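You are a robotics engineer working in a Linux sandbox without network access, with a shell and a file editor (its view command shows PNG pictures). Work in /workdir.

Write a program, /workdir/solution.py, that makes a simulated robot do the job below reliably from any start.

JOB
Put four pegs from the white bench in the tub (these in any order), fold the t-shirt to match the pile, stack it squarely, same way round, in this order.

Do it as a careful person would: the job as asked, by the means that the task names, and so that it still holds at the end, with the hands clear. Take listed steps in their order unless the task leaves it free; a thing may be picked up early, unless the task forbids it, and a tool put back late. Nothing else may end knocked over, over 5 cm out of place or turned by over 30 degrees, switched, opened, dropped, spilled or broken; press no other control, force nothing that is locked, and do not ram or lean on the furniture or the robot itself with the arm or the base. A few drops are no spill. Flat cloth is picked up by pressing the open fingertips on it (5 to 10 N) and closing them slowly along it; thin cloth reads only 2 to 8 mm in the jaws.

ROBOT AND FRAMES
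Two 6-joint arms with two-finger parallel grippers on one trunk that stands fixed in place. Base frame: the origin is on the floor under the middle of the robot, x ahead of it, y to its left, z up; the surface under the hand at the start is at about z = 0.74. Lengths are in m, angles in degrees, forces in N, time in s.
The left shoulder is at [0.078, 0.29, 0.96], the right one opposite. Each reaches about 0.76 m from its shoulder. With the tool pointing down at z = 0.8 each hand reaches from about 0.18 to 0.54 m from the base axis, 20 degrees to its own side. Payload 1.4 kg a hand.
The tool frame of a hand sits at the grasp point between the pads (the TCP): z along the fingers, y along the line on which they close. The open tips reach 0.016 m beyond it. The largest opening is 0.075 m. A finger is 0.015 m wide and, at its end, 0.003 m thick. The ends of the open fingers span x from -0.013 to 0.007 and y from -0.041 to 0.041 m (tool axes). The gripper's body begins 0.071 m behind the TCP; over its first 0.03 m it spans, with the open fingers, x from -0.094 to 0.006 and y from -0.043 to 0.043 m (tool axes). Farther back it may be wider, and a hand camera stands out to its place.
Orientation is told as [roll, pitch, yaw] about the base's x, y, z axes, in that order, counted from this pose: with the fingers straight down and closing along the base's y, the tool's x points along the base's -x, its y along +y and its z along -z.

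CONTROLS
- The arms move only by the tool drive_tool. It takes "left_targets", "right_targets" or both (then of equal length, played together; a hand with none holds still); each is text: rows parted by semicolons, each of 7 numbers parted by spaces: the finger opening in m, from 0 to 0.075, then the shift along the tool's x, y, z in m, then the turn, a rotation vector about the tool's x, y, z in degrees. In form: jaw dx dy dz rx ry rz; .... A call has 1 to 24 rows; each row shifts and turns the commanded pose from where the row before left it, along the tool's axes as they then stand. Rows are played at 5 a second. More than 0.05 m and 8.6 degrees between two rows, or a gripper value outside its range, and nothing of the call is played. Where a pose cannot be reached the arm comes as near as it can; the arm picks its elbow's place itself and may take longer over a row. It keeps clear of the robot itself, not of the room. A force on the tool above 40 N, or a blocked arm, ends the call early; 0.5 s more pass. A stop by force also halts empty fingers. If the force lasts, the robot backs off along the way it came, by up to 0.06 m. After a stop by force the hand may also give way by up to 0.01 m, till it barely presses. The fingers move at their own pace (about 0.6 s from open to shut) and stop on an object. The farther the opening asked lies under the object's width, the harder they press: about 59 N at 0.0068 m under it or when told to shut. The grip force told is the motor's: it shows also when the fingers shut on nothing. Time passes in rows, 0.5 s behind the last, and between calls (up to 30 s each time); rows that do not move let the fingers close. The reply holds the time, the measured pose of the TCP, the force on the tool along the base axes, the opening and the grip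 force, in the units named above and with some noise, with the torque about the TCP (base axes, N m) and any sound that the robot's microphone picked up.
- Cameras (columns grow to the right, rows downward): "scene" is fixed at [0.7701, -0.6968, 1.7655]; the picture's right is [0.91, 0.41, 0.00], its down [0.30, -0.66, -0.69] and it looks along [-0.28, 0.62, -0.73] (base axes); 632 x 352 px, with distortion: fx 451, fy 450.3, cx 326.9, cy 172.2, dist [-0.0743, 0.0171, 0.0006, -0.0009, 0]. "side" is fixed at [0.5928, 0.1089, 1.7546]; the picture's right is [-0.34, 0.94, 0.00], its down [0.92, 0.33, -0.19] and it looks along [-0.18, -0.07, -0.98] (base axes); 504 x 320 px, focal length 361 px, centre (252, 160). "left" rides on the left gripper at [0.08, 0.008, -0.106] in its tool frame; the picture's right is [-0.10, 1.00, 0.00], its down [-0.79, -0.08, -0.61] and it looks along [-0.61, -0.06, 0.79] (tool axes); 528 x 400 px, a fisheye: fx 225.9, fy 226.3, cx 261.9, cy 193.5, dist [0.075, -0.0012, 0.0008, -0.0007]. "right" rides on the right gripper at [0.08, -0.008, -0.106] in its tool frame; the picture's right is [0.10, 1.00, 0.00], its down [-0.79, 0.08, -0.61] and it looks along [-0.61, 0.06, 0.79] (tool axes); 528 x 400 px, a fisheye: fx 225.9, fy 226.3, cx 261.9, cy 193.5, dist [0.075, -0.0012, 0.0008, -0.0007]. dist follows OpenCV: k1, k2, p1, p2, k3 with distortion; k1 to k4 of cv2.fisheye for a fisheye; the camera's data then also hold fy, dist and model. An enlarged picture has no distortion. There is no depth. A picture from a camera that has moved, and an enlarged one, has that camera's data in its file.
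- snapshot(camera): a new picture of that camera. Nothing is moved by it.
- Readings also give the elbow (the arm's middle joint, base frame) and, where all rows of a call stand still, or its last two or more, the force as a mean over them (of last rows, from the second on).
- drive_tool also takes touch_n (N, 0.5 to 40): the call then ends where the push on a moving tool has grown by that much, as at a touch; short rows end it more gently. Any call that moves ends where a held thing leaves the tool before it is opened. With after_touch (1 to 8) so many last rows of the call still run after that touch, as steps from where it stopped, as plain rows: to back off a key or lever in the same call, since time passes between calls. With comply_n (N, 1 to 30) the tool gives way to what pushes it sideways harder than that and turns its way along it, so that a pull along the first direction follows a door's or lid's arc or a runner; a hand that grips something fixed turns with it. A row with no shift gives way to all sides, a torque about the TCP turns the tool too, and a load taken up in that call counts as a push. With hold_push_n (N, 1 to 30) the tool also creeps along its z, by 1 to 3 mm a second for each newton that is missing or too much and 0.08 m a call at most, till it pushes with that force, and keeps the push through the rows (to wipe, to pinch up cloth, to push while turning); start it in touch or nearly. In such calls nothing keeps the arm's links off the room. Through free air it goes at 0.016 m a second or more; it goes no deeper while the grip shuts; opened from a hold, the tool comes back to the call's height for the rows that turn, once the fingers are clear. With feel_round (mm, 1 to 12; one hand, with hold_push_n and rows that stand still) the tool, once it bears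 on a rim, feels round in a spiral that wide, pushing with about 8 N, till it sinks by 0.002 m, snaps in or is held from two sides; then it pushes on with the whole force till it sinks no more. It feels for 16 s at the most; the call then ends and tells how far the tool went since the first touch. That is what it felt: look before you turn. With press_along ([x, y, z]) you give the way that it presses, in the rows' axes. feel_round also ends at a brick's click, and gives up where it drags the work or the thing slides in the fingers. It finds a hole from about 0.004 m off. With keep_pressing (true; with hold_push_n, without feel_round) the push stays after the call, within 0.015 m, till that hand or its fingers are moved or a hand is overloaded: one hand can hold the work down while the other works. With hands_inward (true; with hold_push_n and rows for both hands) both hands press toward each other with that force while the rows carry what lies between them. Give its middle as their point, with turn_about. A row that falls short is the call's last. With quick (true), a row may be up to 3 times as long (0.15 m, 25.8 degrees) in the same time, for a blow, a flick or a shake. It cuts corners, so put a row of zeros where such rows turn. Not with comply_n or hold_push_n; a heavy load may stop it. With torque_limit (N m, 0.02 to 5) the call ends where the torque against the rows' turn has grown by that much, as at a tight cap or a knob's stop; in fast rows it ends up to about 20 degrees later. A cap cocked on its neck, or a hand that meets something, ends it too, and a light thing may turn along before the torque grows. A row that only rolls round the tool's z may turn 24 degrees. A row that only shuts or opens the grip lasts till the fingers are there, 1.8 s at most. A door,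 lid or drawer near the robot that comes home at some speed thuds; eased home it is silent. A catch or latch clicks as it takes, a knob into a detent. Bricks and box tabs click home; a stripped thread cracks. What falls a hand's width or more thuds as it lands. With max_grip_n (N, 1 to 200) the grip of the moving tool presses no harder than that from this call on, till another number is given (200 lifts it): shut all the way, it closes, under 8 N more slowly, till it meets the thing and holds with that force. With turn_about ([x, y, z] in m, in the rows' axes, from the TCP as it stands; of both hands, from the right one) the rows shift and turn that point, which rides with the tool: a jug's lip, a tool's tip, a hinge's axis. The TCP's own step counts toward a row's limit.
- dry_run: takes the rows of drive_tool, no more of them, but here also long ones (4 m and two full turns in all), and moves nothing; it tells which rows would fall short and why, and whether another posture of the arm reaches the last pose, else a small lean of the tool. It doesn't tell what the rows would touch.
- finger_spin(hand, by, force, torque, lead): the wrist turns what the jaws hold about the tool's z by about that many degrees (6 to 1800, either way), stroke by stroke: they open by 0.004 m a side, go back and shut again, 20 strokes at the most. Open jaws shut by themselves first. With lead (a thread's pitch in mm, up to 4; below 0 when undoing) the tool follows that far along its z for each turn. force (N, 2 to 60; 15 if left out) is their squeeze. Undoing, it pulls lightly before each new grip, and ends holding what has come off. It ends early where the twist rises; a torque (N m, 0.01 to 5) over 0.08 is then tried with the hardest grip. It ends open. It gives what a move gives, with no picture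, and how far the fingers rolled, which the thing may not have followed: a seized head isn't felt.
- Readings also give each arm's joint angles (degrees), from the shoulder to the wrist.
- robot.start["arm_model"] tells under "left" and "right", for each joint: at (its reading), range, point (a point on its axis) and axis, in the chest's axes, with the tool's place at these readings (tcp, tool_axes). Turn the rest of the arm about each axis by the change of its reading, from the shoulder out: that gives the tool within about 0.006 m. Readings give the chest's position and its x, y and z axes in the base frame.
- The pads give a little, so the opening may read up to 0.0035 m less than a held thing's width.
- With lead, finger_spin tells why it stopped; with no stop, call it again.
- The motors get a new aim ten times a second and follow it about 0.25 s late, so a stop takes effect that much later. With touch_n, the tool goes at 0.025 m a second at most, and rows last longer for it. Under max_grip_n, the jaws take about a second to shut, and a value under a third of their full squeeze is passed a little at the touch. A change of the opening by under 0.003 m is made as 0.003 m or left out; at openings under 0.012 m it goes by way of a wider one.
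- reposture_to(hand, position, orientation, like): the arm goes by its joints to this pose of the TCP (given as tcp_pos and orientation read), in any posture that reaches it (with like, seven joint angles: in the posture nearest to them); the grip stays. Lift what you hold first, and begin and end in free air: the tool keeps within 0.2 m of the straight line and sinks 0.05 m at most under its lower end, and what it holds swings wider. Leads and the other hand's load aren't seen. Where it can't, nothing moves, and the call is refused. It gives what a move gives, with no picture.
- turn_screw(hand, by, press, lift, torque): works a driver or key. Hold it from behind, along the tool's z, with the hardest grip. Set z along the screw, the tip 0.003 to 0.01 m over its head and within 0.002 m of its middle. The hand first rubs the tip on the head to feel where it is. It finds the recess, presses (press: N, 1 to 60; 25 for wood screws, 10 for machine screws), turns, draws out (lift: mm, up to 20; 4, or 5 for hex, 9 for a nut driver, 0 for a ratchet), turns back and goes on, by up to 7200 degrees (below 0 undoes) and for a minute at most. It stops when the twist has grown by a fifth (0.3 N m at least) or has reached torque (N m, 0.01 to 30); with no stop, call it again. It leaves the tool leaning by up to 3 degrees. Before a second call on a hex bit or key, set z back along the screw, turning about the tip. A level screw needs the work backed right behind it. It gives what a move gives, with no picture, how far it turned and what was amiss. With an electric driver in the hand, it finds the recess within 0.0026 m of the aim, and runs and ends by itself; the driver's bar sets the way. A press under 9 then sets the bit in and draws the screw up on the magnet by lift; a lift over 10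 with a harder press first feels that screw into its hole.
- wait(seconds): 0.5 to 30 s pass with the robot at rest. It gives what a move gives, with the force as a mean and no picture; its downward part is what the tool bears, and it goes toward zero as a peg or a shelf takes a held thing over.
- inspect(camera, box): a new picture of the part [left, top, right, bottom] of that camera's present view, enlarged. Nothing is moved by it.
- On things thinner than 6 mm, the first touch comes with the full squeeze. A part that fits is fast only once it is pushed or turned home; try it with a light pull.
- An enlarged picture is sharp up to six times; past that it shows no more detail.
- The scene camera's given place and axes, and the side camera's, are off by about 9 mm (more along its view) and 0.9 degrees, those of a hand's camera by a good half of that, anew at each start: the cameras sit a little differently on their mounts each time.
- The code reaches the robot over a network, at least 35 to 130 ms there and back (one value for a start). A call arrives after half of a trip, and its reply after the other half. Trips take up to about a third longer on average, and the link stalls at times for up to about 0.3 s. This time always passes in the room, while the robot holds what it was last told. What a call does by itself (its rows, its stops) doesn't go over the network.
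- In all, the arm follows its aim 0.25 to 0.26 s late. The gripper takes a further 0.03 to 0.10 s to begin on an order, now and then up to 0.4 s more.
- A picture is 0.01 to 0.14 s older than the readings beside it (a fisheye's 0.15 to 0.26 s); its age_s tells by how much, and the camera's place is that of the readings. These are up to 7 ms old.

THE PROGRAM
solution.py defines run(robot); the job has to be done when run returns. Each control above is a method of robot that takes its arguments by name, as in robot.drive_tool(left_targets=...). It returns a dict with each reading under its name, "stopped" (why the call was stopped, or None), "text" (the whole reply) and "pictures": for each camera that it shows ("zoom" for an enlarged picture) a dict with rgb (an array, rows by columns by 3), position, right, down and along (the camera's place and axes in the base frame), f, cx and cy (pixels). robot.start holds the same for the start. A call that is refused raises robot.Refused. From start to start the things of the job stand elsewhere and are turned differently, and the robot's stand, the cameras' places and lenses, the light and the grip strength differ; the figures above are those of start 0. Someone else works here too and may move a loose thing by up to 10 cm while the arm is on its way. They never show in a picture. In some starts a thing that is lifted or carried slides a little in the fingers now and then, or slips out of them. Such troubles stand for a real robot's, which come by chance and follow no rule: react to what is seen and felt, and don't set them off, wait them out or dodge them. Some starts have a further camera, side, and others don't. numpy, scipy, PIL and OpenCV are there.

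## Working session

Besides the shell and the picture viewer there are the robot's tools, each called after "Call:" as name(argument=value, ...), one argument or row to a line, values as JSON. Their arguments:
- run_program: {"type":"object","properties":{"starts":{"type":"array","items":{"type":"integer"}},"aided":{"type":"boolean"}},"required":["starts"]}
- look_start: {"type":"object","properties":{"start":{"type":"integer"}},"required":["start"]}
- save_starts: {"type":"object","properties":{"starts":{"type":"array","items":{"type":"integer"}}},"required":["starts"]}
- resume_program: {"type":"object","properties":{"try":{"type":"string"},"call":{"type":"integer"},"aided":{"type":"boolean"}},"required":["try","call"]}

Start 0 reads:
time_s: 0.0
left_tcp_pos: [0.3001, 0.1452, 1.0055]
left_orientation: [-0.5, 0.0, -0.1]
left_contact_force: [0.5, -0.5, 0.3]
left_wrist_torque: [-0.01, 0.01, -0.04]
left_gripper_width: 0.075
left_grasp_force: 0.1
left_joint angles: [28.4, 11.3, 0.0, 86.4, 82.1, 89.6, 28.3]
left_elbow: [0.1229, 0.266, 1.2189]
right_tcp_pos: [0.3134, -0.1122, 0.979]
right_orientation: [0.0, 0.4, 0.1]
right_contact_force: [0.1, -0.5, 0.5]
right_wrist_torque: [-0.01, -0.02, 0.0]
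right_gripper_width: 0.075
right_grasp_force: 0.1
right_joint angles: [32.2, 17.9, 0.0, 84.1, 78.3, 89.8, 32.1]
right_elbow: [0.146, -0.2462, 1.2111]
chest position: [-0.0, 0.0001, 0.96]
chest axes: [[1.0, 0.0, 0.0], [0.0, 1.0, 0.0], [0.0, 0.0, 1.0]]
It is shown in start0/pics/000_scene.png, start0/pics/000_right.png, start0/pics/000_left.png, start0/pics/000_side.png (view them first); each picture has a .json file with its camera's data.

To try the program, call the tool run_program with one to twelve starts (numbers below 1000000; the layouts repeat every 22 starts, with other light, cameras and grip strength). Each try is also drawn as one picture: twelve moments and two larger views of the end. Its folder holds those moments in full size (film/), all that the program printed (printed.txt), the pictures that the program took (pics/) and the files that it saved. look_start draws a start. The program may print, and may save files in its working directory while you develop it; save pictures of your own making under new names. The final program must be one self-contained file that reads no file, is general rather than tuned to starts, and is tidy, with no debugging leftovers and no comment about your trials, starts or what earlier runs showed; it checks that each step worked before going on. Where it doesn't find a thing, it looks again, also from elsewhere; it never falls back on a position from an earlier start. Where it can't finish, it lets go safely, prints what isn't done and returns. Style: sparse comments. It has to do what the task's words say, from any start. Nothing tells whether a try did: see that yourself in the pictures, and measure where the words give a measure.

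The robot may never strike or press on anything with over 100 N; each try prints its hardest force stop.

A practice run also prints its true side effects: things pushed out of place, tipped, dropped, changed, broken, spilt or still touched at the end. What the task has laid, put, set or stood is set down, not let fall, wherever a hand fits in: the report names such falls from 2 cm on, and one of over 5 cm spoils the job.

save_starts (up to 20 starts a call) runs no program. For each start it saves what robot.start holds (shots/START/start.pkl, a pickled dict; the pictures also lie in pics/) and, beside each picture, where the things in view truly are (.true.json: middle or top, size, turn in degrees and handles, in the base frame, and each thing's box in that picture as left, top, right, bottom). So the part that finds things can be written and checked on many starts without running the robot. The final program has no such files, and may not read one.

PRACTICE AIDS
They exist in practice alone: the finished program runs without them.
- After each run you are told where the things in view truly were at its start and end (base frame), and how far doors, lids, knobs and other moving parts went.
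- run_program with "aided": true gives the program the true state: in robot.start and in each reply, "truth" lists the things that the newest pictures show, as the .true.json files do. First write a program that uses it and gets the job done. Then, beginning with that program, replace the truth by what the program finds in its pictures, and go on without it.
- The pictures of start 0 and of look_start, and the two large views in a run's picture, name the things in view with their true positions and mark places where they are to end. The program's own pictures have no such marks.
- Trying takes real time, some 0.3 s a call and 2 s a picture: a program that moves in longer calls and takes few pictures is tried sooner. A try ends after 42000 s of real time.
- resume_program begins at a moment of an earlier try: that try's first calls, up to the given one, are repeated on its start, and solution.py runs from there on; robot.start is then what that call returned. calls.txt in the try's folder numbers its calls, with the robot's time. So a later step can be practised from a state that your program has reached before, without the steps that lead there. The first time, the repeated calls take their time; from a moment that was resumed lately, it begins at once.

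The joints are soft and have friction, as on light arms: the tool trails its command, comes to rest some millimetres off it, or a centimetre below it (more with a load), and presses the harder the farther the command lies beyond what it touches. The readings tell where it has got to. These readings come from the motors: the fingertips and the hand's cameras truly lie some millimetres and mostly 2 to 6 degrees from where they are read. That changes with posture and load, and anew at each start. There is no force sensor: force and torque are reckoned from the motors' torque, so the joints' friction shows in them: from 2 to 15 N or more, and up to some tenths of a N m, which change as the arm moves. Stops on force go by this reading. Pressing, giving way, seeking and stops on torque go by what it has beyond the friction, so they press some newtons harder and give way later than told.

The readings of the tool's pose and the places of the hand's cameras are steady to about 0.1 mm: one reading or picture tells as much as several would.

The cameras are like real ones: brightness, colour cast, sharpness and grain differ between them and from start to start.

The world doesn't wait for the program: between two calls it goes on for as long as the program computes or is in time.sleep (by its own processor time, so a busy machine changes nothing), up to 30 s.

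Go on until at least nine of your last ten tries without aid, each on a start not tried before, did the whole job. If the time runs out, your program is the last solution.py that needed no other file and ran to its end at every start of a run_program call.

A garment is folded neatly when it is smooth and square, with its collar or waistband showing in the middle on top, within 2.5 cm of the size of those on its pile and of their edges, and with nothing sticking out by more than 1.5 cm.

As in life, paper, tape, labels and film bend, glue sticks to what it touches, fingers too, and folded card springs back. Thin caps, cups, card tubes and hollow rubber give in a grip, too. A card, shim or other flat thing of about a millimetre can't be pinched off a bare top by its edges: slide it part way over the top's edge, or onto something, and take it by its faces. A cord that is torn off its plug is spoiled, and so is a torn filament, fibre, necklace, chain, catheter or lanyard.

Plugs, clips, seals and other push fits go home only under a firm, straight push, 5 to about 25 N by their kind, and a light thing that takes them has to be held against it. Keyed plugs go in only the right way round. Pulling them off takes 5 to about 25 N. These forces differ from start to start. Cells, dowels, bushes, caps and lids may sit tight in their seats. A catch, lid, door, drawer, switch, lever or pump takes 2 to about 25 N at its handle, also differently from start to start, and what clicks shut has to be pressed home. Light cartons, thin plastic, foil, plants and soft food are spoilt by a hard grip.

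```bash
cd /workdir; ls -laR . | head -50; cat start0/pics/*.json; nproc; free -g; python3 -c "import cv2, scipy, numpy; print(cv2.__version__, scipy.__version__, numpy.__version__)"; pip list 2>/dev/null | head -60
```

```text
.:
total 16
drwxr-xr-x  4 agent agent 4096 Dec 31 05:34 .
drwxr-xr-x 22 root  root  4096 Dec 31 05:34 ..
drwxr-xr-x  2 agent agent 4096 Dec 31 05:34 pics
drwxr-xr-x  3 agent agent 4096 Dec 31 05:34 start0

./pics:
total 8
drwxr-xr-x 2 agent agent 4096 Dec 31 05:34 .
drwxr-xr-x 4 agent agent 4096 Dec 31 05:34 ..

./start0:
total 12
drwxr-xr-x 3 agent agent 4096 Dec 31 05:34 .
drwxr-xr-x 4 agent agent 4096 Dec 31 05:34 ..
drwxr-xr-x 2 agent agent 4096 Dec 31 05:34 pics

./start0/pics:
total 1144
drwxr-xr-x 2 agent agent   4096 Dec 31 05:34 .
drwxr-xr-x 3 agent agent   4096 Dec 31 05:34 ..
-rw-r--r-- 1 agent agent    275 Jan  1  1970 000_left.json
-rw-r--r-- 1 agent agent 280241 Jan  1  1970 000_left.png
-rw-r--r-- 1 agent agent    275 Jan  1  1970 000_right.json
-rw-r--r-- 1 agent agent 284423 Jan  1  1970 000_right.png
-rw-r--r-- 1 agent agent    277 Jan  1  1970 000_scene.json
-rw-r--r-- 1 agent agent 330712 Jan  1  1970 000_scene.png
-rw-r--r-- 1 agent agent    197 Jan  1  1970 000_side.json
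-rw-r--r-- 1 agent agent 244546 Jan  1  1970 000_side.png
{"position": [0.2202, 0.1539, 1.1117], "right": [0.0985, 0.9951, -0.0093], "down": [0.7868, -0.0721, 0.613], "along": [0.6092, -0.0677, -0.7901], "f": 225.9, "cx": 261.9, "cy": 193.5, "fy": 226.3, "dist": [0.075, -0.0012, 0.0008, -0.0007], "model": "fisheye", "age_s": 0.233}{"position": [0.2354, -0.1198, 1.0867], "right": [-0.0986, 0.9951, -0.0006], "down": [0.791, 0.0787, 0.6068], "along": [0.6039, 0.0593, -0.7948], "f": 225.9, "cx": 261.9, "cy": 193.5, "fy": 226.3, "dist": [0.075, -0.0012, 0.0008, -0.0007], "model": "fisheye", "age_s": 0.159}{"position": [0.7701, -0.6968, 1.7655], "right": [0.9105, 0.4136, 0.0], "down": [0.3011, -0.6629, -0.6855], "along": [-0.2835, 0.6241, -0.7281], "f": 451.0, "cx": 326.9, "cy": 172.2, "fy": 450.3, "dist": [-0.0743, 0.0171, 0.0006, -0.0009, 0], "model": "radial", "age_s": 0.047}{"position": [0.5928, 0.1089, 1.7546], "right": [-0.3398, 0.9405, 0.0], "down": [0.9229, 0.3334, -0.1925], "along": [-0.181, -0.0654, -0.9813], "f": 361.0, "cx": 252.0, "cy": 160.0, "age_s": 0.108}2
               total        used        free      shared  buff/cache   available
Mem:               3           0           3           0           0           3
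Swap:              0           0           0
4.12.0 1.16.1 2.3.5
```

View /workdir/start0/pics/000_scene.png

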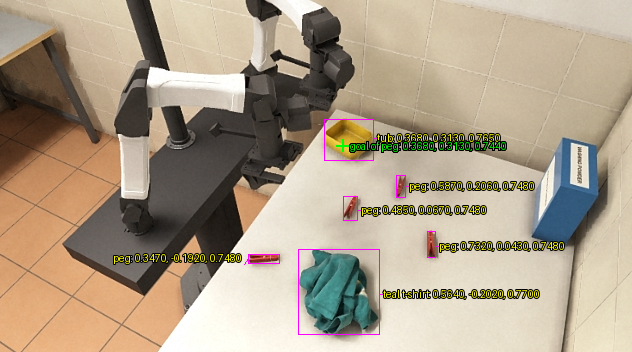

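View /workdir/start0/pics/000_side.png

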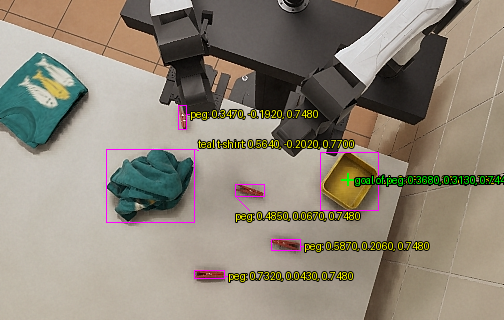

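View /workdir/start0/pics/000_left.png

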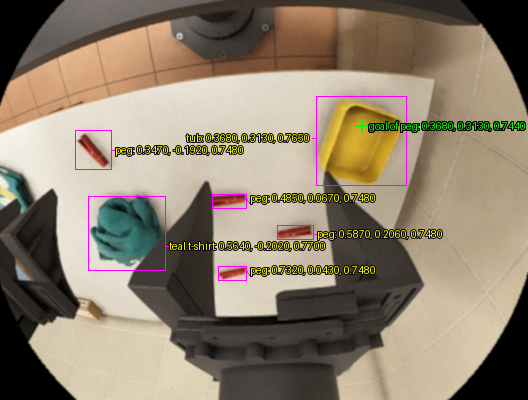

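View /workdir/start0/pics/000_right.png

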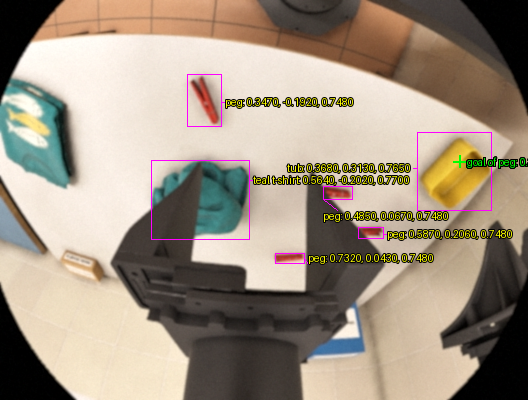

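Call:
save_starts(
  starts=[0,1,2,3,4,5,6,7,8,9,10,11,12,13,14,15,16,17,18,19],
)

```text
shots/0: start.pkl, pics/000_scene.true.json, pics/000_right.true.json, pics/000_left.true.json, pics/000_side.true.json
shots/1: start.pkl, pics/000_scene.true.json, pics/000_right.true.json, pics/000_left.true.json, pics/000_side.true.json
shots/2: start.pkl, pics/000_scene.true.json, pics/000_right.true.json, pics/000_left.true.json, pics/000_side.true.json
shots/3: start.pkl, pics/000_scene.true.json, pics/000_right.true.json, pics/000_left.true.json, pics/000_side.true.json
shots/4: start.pkl, pics/000_scene.true.json, pics/000_right.true.json, pics/000_left.true.json, pics/000_side.true.json
shots/5: start.pkl, pics/000_scene.true.json, pics/000_right.true.json, pics/000_left.true.json, pics/000_side.true.json
shots/6: start.pkl, pics/000_scene.true.json, pics/000_right.true.json, pics/000_left.true.json, pics/000_side.true.json
shots/7: start.pkl, pics/000_scene.true.json, pics/000_right.true.json, pics/000_left.true.json, pics/000_side.true.json
shots/8: start.pkl, pics/000_scene.true.json, pics/000_right.true.json, pics/000_left.true.json, pics/000_side.true.json
shots/9: start.pkl, pics/000_scene.true.json, pics/000_right.true.json, pics/000_left.true.json, pics/000_side.true.json
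shots/10: start.pkl, pics/000_scene.true.json, pics/000_right.true.json, pics/000_left.true.json, pics/000_side.true.json
shots/11: start.pkl, pics/000_scene.true.json, pics/000_right.true.json, pics/000_left.true.json, pics/000_side.true.json
shots/12: start.pkl, pics/000_scene.true.json, pics/000_right.true.json, pics/000_left.true.json, pics/000_side.true.json
shots/13: start.pkl, pics/000_scene.true.json, pics/000_right.true.json, pics/000_left.true.json, pics/000_side.true.json
shots/14: start.pkl, pics/000_scene.true.json, pics/000_right.true.json, pics/000_left.true.json, pics/000_side.true.json
shots/15: start.pkl, pics/000_scene.true.json, pics/000_right.true.json, pics/000_left.true.json, pics/000_side.true.json
shots/16: start.pkl, pics/000_scene.true.json, pics/000_right.true.json, pics/000_left.true.json, pics/000_side.true.json
shots/17: start.pkl, pics/000_scene.true.json, pics/000_right.true.json, pics/000_left.true.json, pics/000_side.true.json
shots/18: start.pkl, pics/000_scene.true.json, pics/000_right.true.json, pics/000_left.true.json, pics/000_side.true.json
shots/19: start.pkl, pics/000_scene.true.json, pics/000_right.true.json, pics/000_left.true.json, pics/000_side.true.json
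```

Call:
save_starts(
  starts=[20,21,22,23],
)

```text
shots/20: start.pkl, pics/000_scene.true.json, pics/000_right.true.json, pics/000_left.true.json, pics/000_side.true.json
shots/21: start.pkl, pics/000_scene.true.json, pics/000_right.true.json, pics/000_left.true.json, pics/000_side.true.json
shots/22: start.pkl, pics/000_scene.true.json, pics/000_right.true.json, pics/000_left.true.json, pics/000_side.true.json
shots/23: start.pkl, pics/000_scene.true.json, pics/000_right.true.json, pics/000_left.true.json, pics/000_side.true.json
```

```bash
cd /workdir; ls shots/0 shots/0/pics; cat shots/0/pics/000_side.true.json; echo; cat shots/0/pics/000_right.true.json; echo; python3 -c "
import pickle
d=pickle.load(open('shots/0/start.pkl','rb'))
for k,v in d.items():
    if k!='pictures': print(k,':',v)
for k,v in d['pictures'].items():
    print(k,{a:(b if a!='rgb' else b.shape) for a,b in v.items()})
"; python3 -c "import torch" ; python3 -c "import mujoco"; python3 -c "import numba"; python3 -c "import matplotlib"; which gcc g++ cc clang; python3 --version; df -h /workdir
```

```text
shots/0:
pics
start.pkl

shots/0/pics:
000_left.json
000_left.png
000_left.true.json
000_right.json
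000_right.png
000_right.true.json
000_scene.json
000_scene.png
000_scene.true.json
000_side.json
000_side.png
000_side.true.json
{"time_s": 0.0, "things": [{"name": "peg", "centre": [0.587, 0.206, 0.748], "size": [0.078, 0.018, 0.016], "yaw": 98.0, "tilt": 0, "foot_top_z": [0.74, 0.756], "box": [271, 239, 300, 250]}, {"name": "peg tub", "top": [0.368, 0.313, 0.744], "size": [0.124, 0.104], "yaw": 165.0}, {"name": "peg", "centre": [0.347, -0.192, 0.748], "size": [0.078, 0.018, 0.016], "yaw": -151.0, "tilt": 0, "foot_top_z": [0.74, 0.756], "box": [178, 105, 186, 129]}, {"name": "peg", "centre": [0.732, 0.043, 0.748], "size": [0.078, 0.018, 0.016], "yaw": -71.0, "tilt": 0, "foot_top_z": [0.74, 0.756], "box": [194, 270, 224, 278]}, {"name": "peg", "centre": [0.485, 0.067, 0.748], "size": [0.078, 0.018, 0.016], "yaw": -86.0, "tilt": 0, "foot_top_z": [0.74, 0.756], "box": [235, 184, 264, 196]}, {"name": "teal t-shirt", "centre": [0.564, -0.202, 0.77], "corners": [[0.681, -0.218, 0.746], [0.546, -0.102, 0.749], [0.455, -0.124, 0.755], [0.572, -0.307, 0.753]], "top_z": 0.828, "own_corners": [[0.483, -0.195, 0.742], [0.557, -0.232, 0.745], [0.566, -0.288, 0.741], [0.494, -0.123, 0.741]], "lies_open": 0.18, "neck": [0.665, -0.209, 0.749], "box": [106, 149, 194, 222]}, {"name": "tub", "centre": [0.368, 0.313, 0.765], "size": [0.13, 0.11, 0.05], "yaw": 165.0, "tilt": 0, "foot_top_z": [0.74, 0.79], "box": [320, 152, 378, 210]}]}
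{"time_s": 0.0, "things": [{"name": "peg", "centre": [0.587, 0.206, 0.748], "size": [0.078, 0.018, 0.016], "yaw": 98.0, "tilt": 0, "foot_top_z": [0.74, 0.756], "box": [358, 227, 383, 238]}, {"name": "peg tub", "top": [0.368, 0.313, 0.744], "size": [0.124, 0.104], "yaw": 165.0}, {"name": "peg", "centre": [0.347, -0.192, 0.748], "size": [0.078, 0.018, 0.016], "yaw": -151.0, "tilt": 0, "foot_top_z": [0.74, 0.756], "box": [187, 74, 221, 126]}, {"name": "peg", "centre": [0.732, 0.043, 0.748], "size": [0.078, 0.018, 0.016], "yaw": -71.0, "tilt": 0, "foot_top_z": [0.74, 0.756], "box": [275, 253, 304, 263]}, {"name": "peg", "centre": [0.485, 0.067, 0.748], "size": [0.078, 0.018, 0.016], "yaw": -86.0, "tilt": 0, "foot_top_z": [0.74, 0.756], "box": [323, 186, 352, 199]}, {"name": "teal t-shirt", "centre": [0.564, -0.202, 0.77], "corners": [[0.681, -0.218, 0.746], [0.546, -0.102, 0.749], [0.455, -0.124, 0.755], [0.572, -0.307, 0.753]], "top_z": 0.828, "own_corners": [[0.483, -0.195, 0.742], [0.557, -0.232, 0.745], [0.566, -0.288, 0.741], [0.494, -0.123, 0.741]], "lies_open": 0.18, "neck": [0.665, -0.209, 0.749], "box": [151, 160, 249, 239]}, {"name": "tub", "centre": [0.368, 0.313, 0.765], "size": [0.13, 0.11, 0.05], "yaw": 165.0, "tilt": 0, "foot_top_z": [0.74, 0.79], "box": [417, 132, 491, 210]}]}
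stopped : None
text : time_s: 0.0
left_tcp_pos: [0.3001, 0.1452, 1.0055]
left_orientation: [-0.5, 0.0, -0.1]
left_contact_force: [0.5, -0.5, 0.3]
left_wrist_torque: [-0.01, 0.01, -0.04]
left_gripper_width: 0.075
left_grasp_force: 0.1
left_joint angles: [28.4, 11.3, 0.0, 86.4, 82.1, 89.6, 28.3]
left_elbow: [0.1229, 0.266, 1.2189]
right_tcp_pos: [0.3134, -0.1122, 0.979]
right_orientation: [0.0, 0.4, 0.1]
right_contact_force: [0.1, -0.5, 0.5]
right_wrist_torque: [-0.01, -0.02, 0.0]
right_gripper_width: 0.075
right_grasp_force: 0.1
right_joint angles: [32.2, 17.9, 0.0, 84.1, 78.3, 89.8, 32.1]
right_elbow: [0.146, -0.2462, 1.2111]
chest position: [-0.0, 0.0001, 0.96]
chest axes: [[1.0, 0.0, 0.0], [0.0, 1.0, 0.0], [0.0, 0.0, 1.0]]
time_s : 0.0
left_tcp_pos : [0.3001, 0.1452, 1.0055]
left_orientation : [-0.5, 0.0, -0.1]
left_contact_force : [0.5, -0.5, 0.3]
left_wrist_torque : [-0.01, 0.01, -0.04]
left_gripper_width : 0.075
left_grasp_force : 0.1
left_joint angles : [28.4, 11.3, 0.0, 86.4, 82.1, 89.6, 28.3]
left_elbow : [0.1229, 0.266, 1.2189]
right_tcp_pos : [0.3134, -0.1122, 0.979]
right_orientation : [0.0, 0.4, 0.1]
right_contact_force : [0.1, -0.5, 0.5]
right_wrist_torque : [-0.01, -0.02, 0.0]
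right_gripper_width : 0.075
right_grasp_force : 0.1
right_joint angles : [32.2, 17.9, 0.0, 84.1, 78.3, 89.8, 32.1]
right_elbow : [0.146, -0.2462, 1.2111]
chest position : [-0.0, 0.0001, 0.96]
chest axes : [[1.0, 0.0, 0.0], [0.0, 1.0, 0.0], [0.0, 0.0, 1.0]]
arm_model : {'left': {'at': [28.35, 11.27, 0.0, 86.38, 82.1, 89.56, 28.29], 'range': [[-148.0, 173.0], [-88.0, 118.0], [0.0, 0.0], [2.0, 175.0], [-88.0, 88.0], [2.0, 178.0], [-118.0, 118.0]], 'point': [[0.06, 0.3, -0.0409], [0.0776, 0.2905, 0.0], [0.0776, 0.2905, 0.0], [0.123, 0.266, 0.2589], [0.3437, 0.1469, 0.2858], [0.3788, 0.128, 0.2119], [0.344, 0.1464, 0.1765]], 'axis': [[0.0, 0.0, -1.0], [0.4749, 0.88, 0.0], [0.0, 0.0, 0.0], [0.4749, 0.88, 0.0], [0.4749, 0.88, 0.0], [0.88, -0.4749, 0.0043], [-0.0002, 0.0088, 1.0]], 'slides': [False, False, False, False, False, False, False], 'tcp': [0.3, 0.1453, 0.0455], 'tool_axes': [[-1.0, 0.0012, -0.0002], [0.0012, 1.0, -0.0088], [0.0002, -0.0088, -1.0]]}, 'right': {'at': [32.17, 17.88, 0.0, 84.1, 78.35, 89.82, 32.11], 'range': [[-148.0, 173.0], [-88.0, 118.0], [0.0, 0.0], [2.0, 175.0], [-88.0, 88.0], [2.0, 178.0], [-118.0, 118.0]], 'point': [[0.06, -0.3, -0.0409], [0.0769, -0.2893, 0.0], [0.0769, -0.2893, 0.0], [0.1455, -0.2462, 0.2512], [0.3589, -0.1119, 0.2591], [0.392, -0.0911, 0.1848], [0.3584, -0.1122, 0.1498]], 'axis': [[0.0, 0.0, 1.0], [-0.5325, 0.8465, 0.0], [0.0, 0.0, 0.0], [-0.5325, 0.8465, 0.0], [-0.5325, 0.8465, 0.0], [-0.8464, -0.5325, 0.0057], [-0.0065, -0.0005, -1.0]], 'slides': [False, False, False, False, False, False, False], 'tcp': [0.3135, -0.1123, 0.0191], 'tool_axes': [[-1.0, -0.001, 0.0065], [-0.001, 1.0, -0.0005], [-0.0065, -0.0005, -1.0]]}}
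scene {'position': array([ 0.7701, -0.6968,  1.7655]), 'right': array([0.9105, 0.4136, 0.    ]), 'down': array([ 0.3011, -0.6629, -0.6855]), 'along': array([-0.2835,  0.6241, -0.7281]), 'f': 451.0, 'cx': 326.9, 'cy': 172.2, 'fy': 450.3, 'dist': array([-0.0743,  0.0171,  0.0006, -0.0009,  0.    ]), 'model': 'radial', 'age_s': 0.047, 'rgb': (352, 632, 3)}
right {'position': array([ 0.2354, -0.1198,  1.0867]), 'right': array([-9.860e-02,  9.951e-01, -6.000e-04]), 'down': array([0.791 , 0.0787, 0.6068]), 'along': array([ 0.6039,  0.0593, -0.7948]), 'f': 225.9, 'cx': 261.9, 'cy': 193.5, 'fy': 226.3, 'dist': array([ 0.075 , -0.0012,  0.0008, -0.0007]), 'model': 'fisheye', 'age_s': 0.159, 'rgb': (400, 528, 3)}
left {'position': array([0.2202, 0.1539, 1.1117]), 'right': array([ 0.0985,  0.9951, -0.0093]), 'down': array([ 0.7868, -0.0721,  0.613 ]), 'along': array([ 0.6092, -0.0677, -0.7901]), 'f': 225.9, 'cx': 261.9, 'cy': 193.5, 'fy': 226.3, 'dist': array([ 0.075 , -0.0012,  0.0008, -0.0007]), 'model': 'fisheye', 'age_s': 0.233, 'rgb': (400, 528, 3)}
side {'position': array([0.5928, 0.1089, 1.7546]), 'right': array([-0.3398,  0.9405,  0.    ]), 'down': array([ 0.9229,  0.3334, -0.1925]), 'along': array([-0.181 , -0.0654, -0.9813]), 'f': 361.0, 'cx': 252.0, 'cy': 160.0, 'age_s': 0.108, 'rgb': (320, 504, 3)}
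Python 3.13.15
Filesystem      Size  Used Avail Use% Mounted on
/dev/vda        252G  1.4G   80G   2% /Traceback (most recent call last):
  File "<string>", line 1, in <module>
    import torch
ModuleNotFoundError: No module named 'torch'
Traceback (most recent call last):
  File "<string>", line 1, in <module>
    import numba
ModuleNotFoundError: No module named 'numba'
Traceback (most recent call last):
  File "<string>", line 1, in <module>
    import matplotlib
ModuleNotFoundError: No module named 'matplotlib'
which: no gcc in (/usr/local/sbin:/usr/local/bin:/usr/sbin:/usr/bin:/sbin:/bin)
which: no g++ in (/usr/local/sbin:/usr/local/bin:/usr/sbin:/usr/bin:/sbin:/bin)
which: no cc in (/usr/local/sbin:/usr/local/bin:/usr/sbin:/usr/bin:/sbin:/bin)
which: no clang in (/usr/local/sbin:/usr/local/bin:/usr/sbin:/usr/bin:/sbin:/bin)
```

```bash
cd /workdir; mkdir -p v; cat > mont.py <<'E'
import cv2,numpy as np
def mont(ims,cols,out,labels=None,size=None):
    if size: ims=[cv2.resize(i,size,interpolation=cv2.INTER_AREA) for i in ims]
    h=max(i.shape[0] for i in ims);w=max(i.shape[1] for i in ims)
    rows=(len(ims)+cols-1)//cols
    M=np.zeros((rows*h,cols*w,3),np.uint8)
    for k,i in enumerate(ims):
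        if i.ndim==2: i=np.dstack([i]*3)
        r,c=divmod(k,cols);M[r*h:r*h+i.shape[0],c*w:c*w+i.shape[1]]=i
        if labels: cv2.putText(M,str(labels[k]),(c*w+4,r*h+18),0,.6,(255,0,255),2)
    cv2.imwrite(out,M)
E
python3 -c "
from mont import *
for cam in ['scene','side']:
  for a in (0,12):
    mont([cv2.imread(f'shots/{s}/pics/000_{cam}.png') for s in range(a,a+12)],3,f'v/{cam}{a}.png',list(range(a,a+12)))
"
```

```text
(no output)
```

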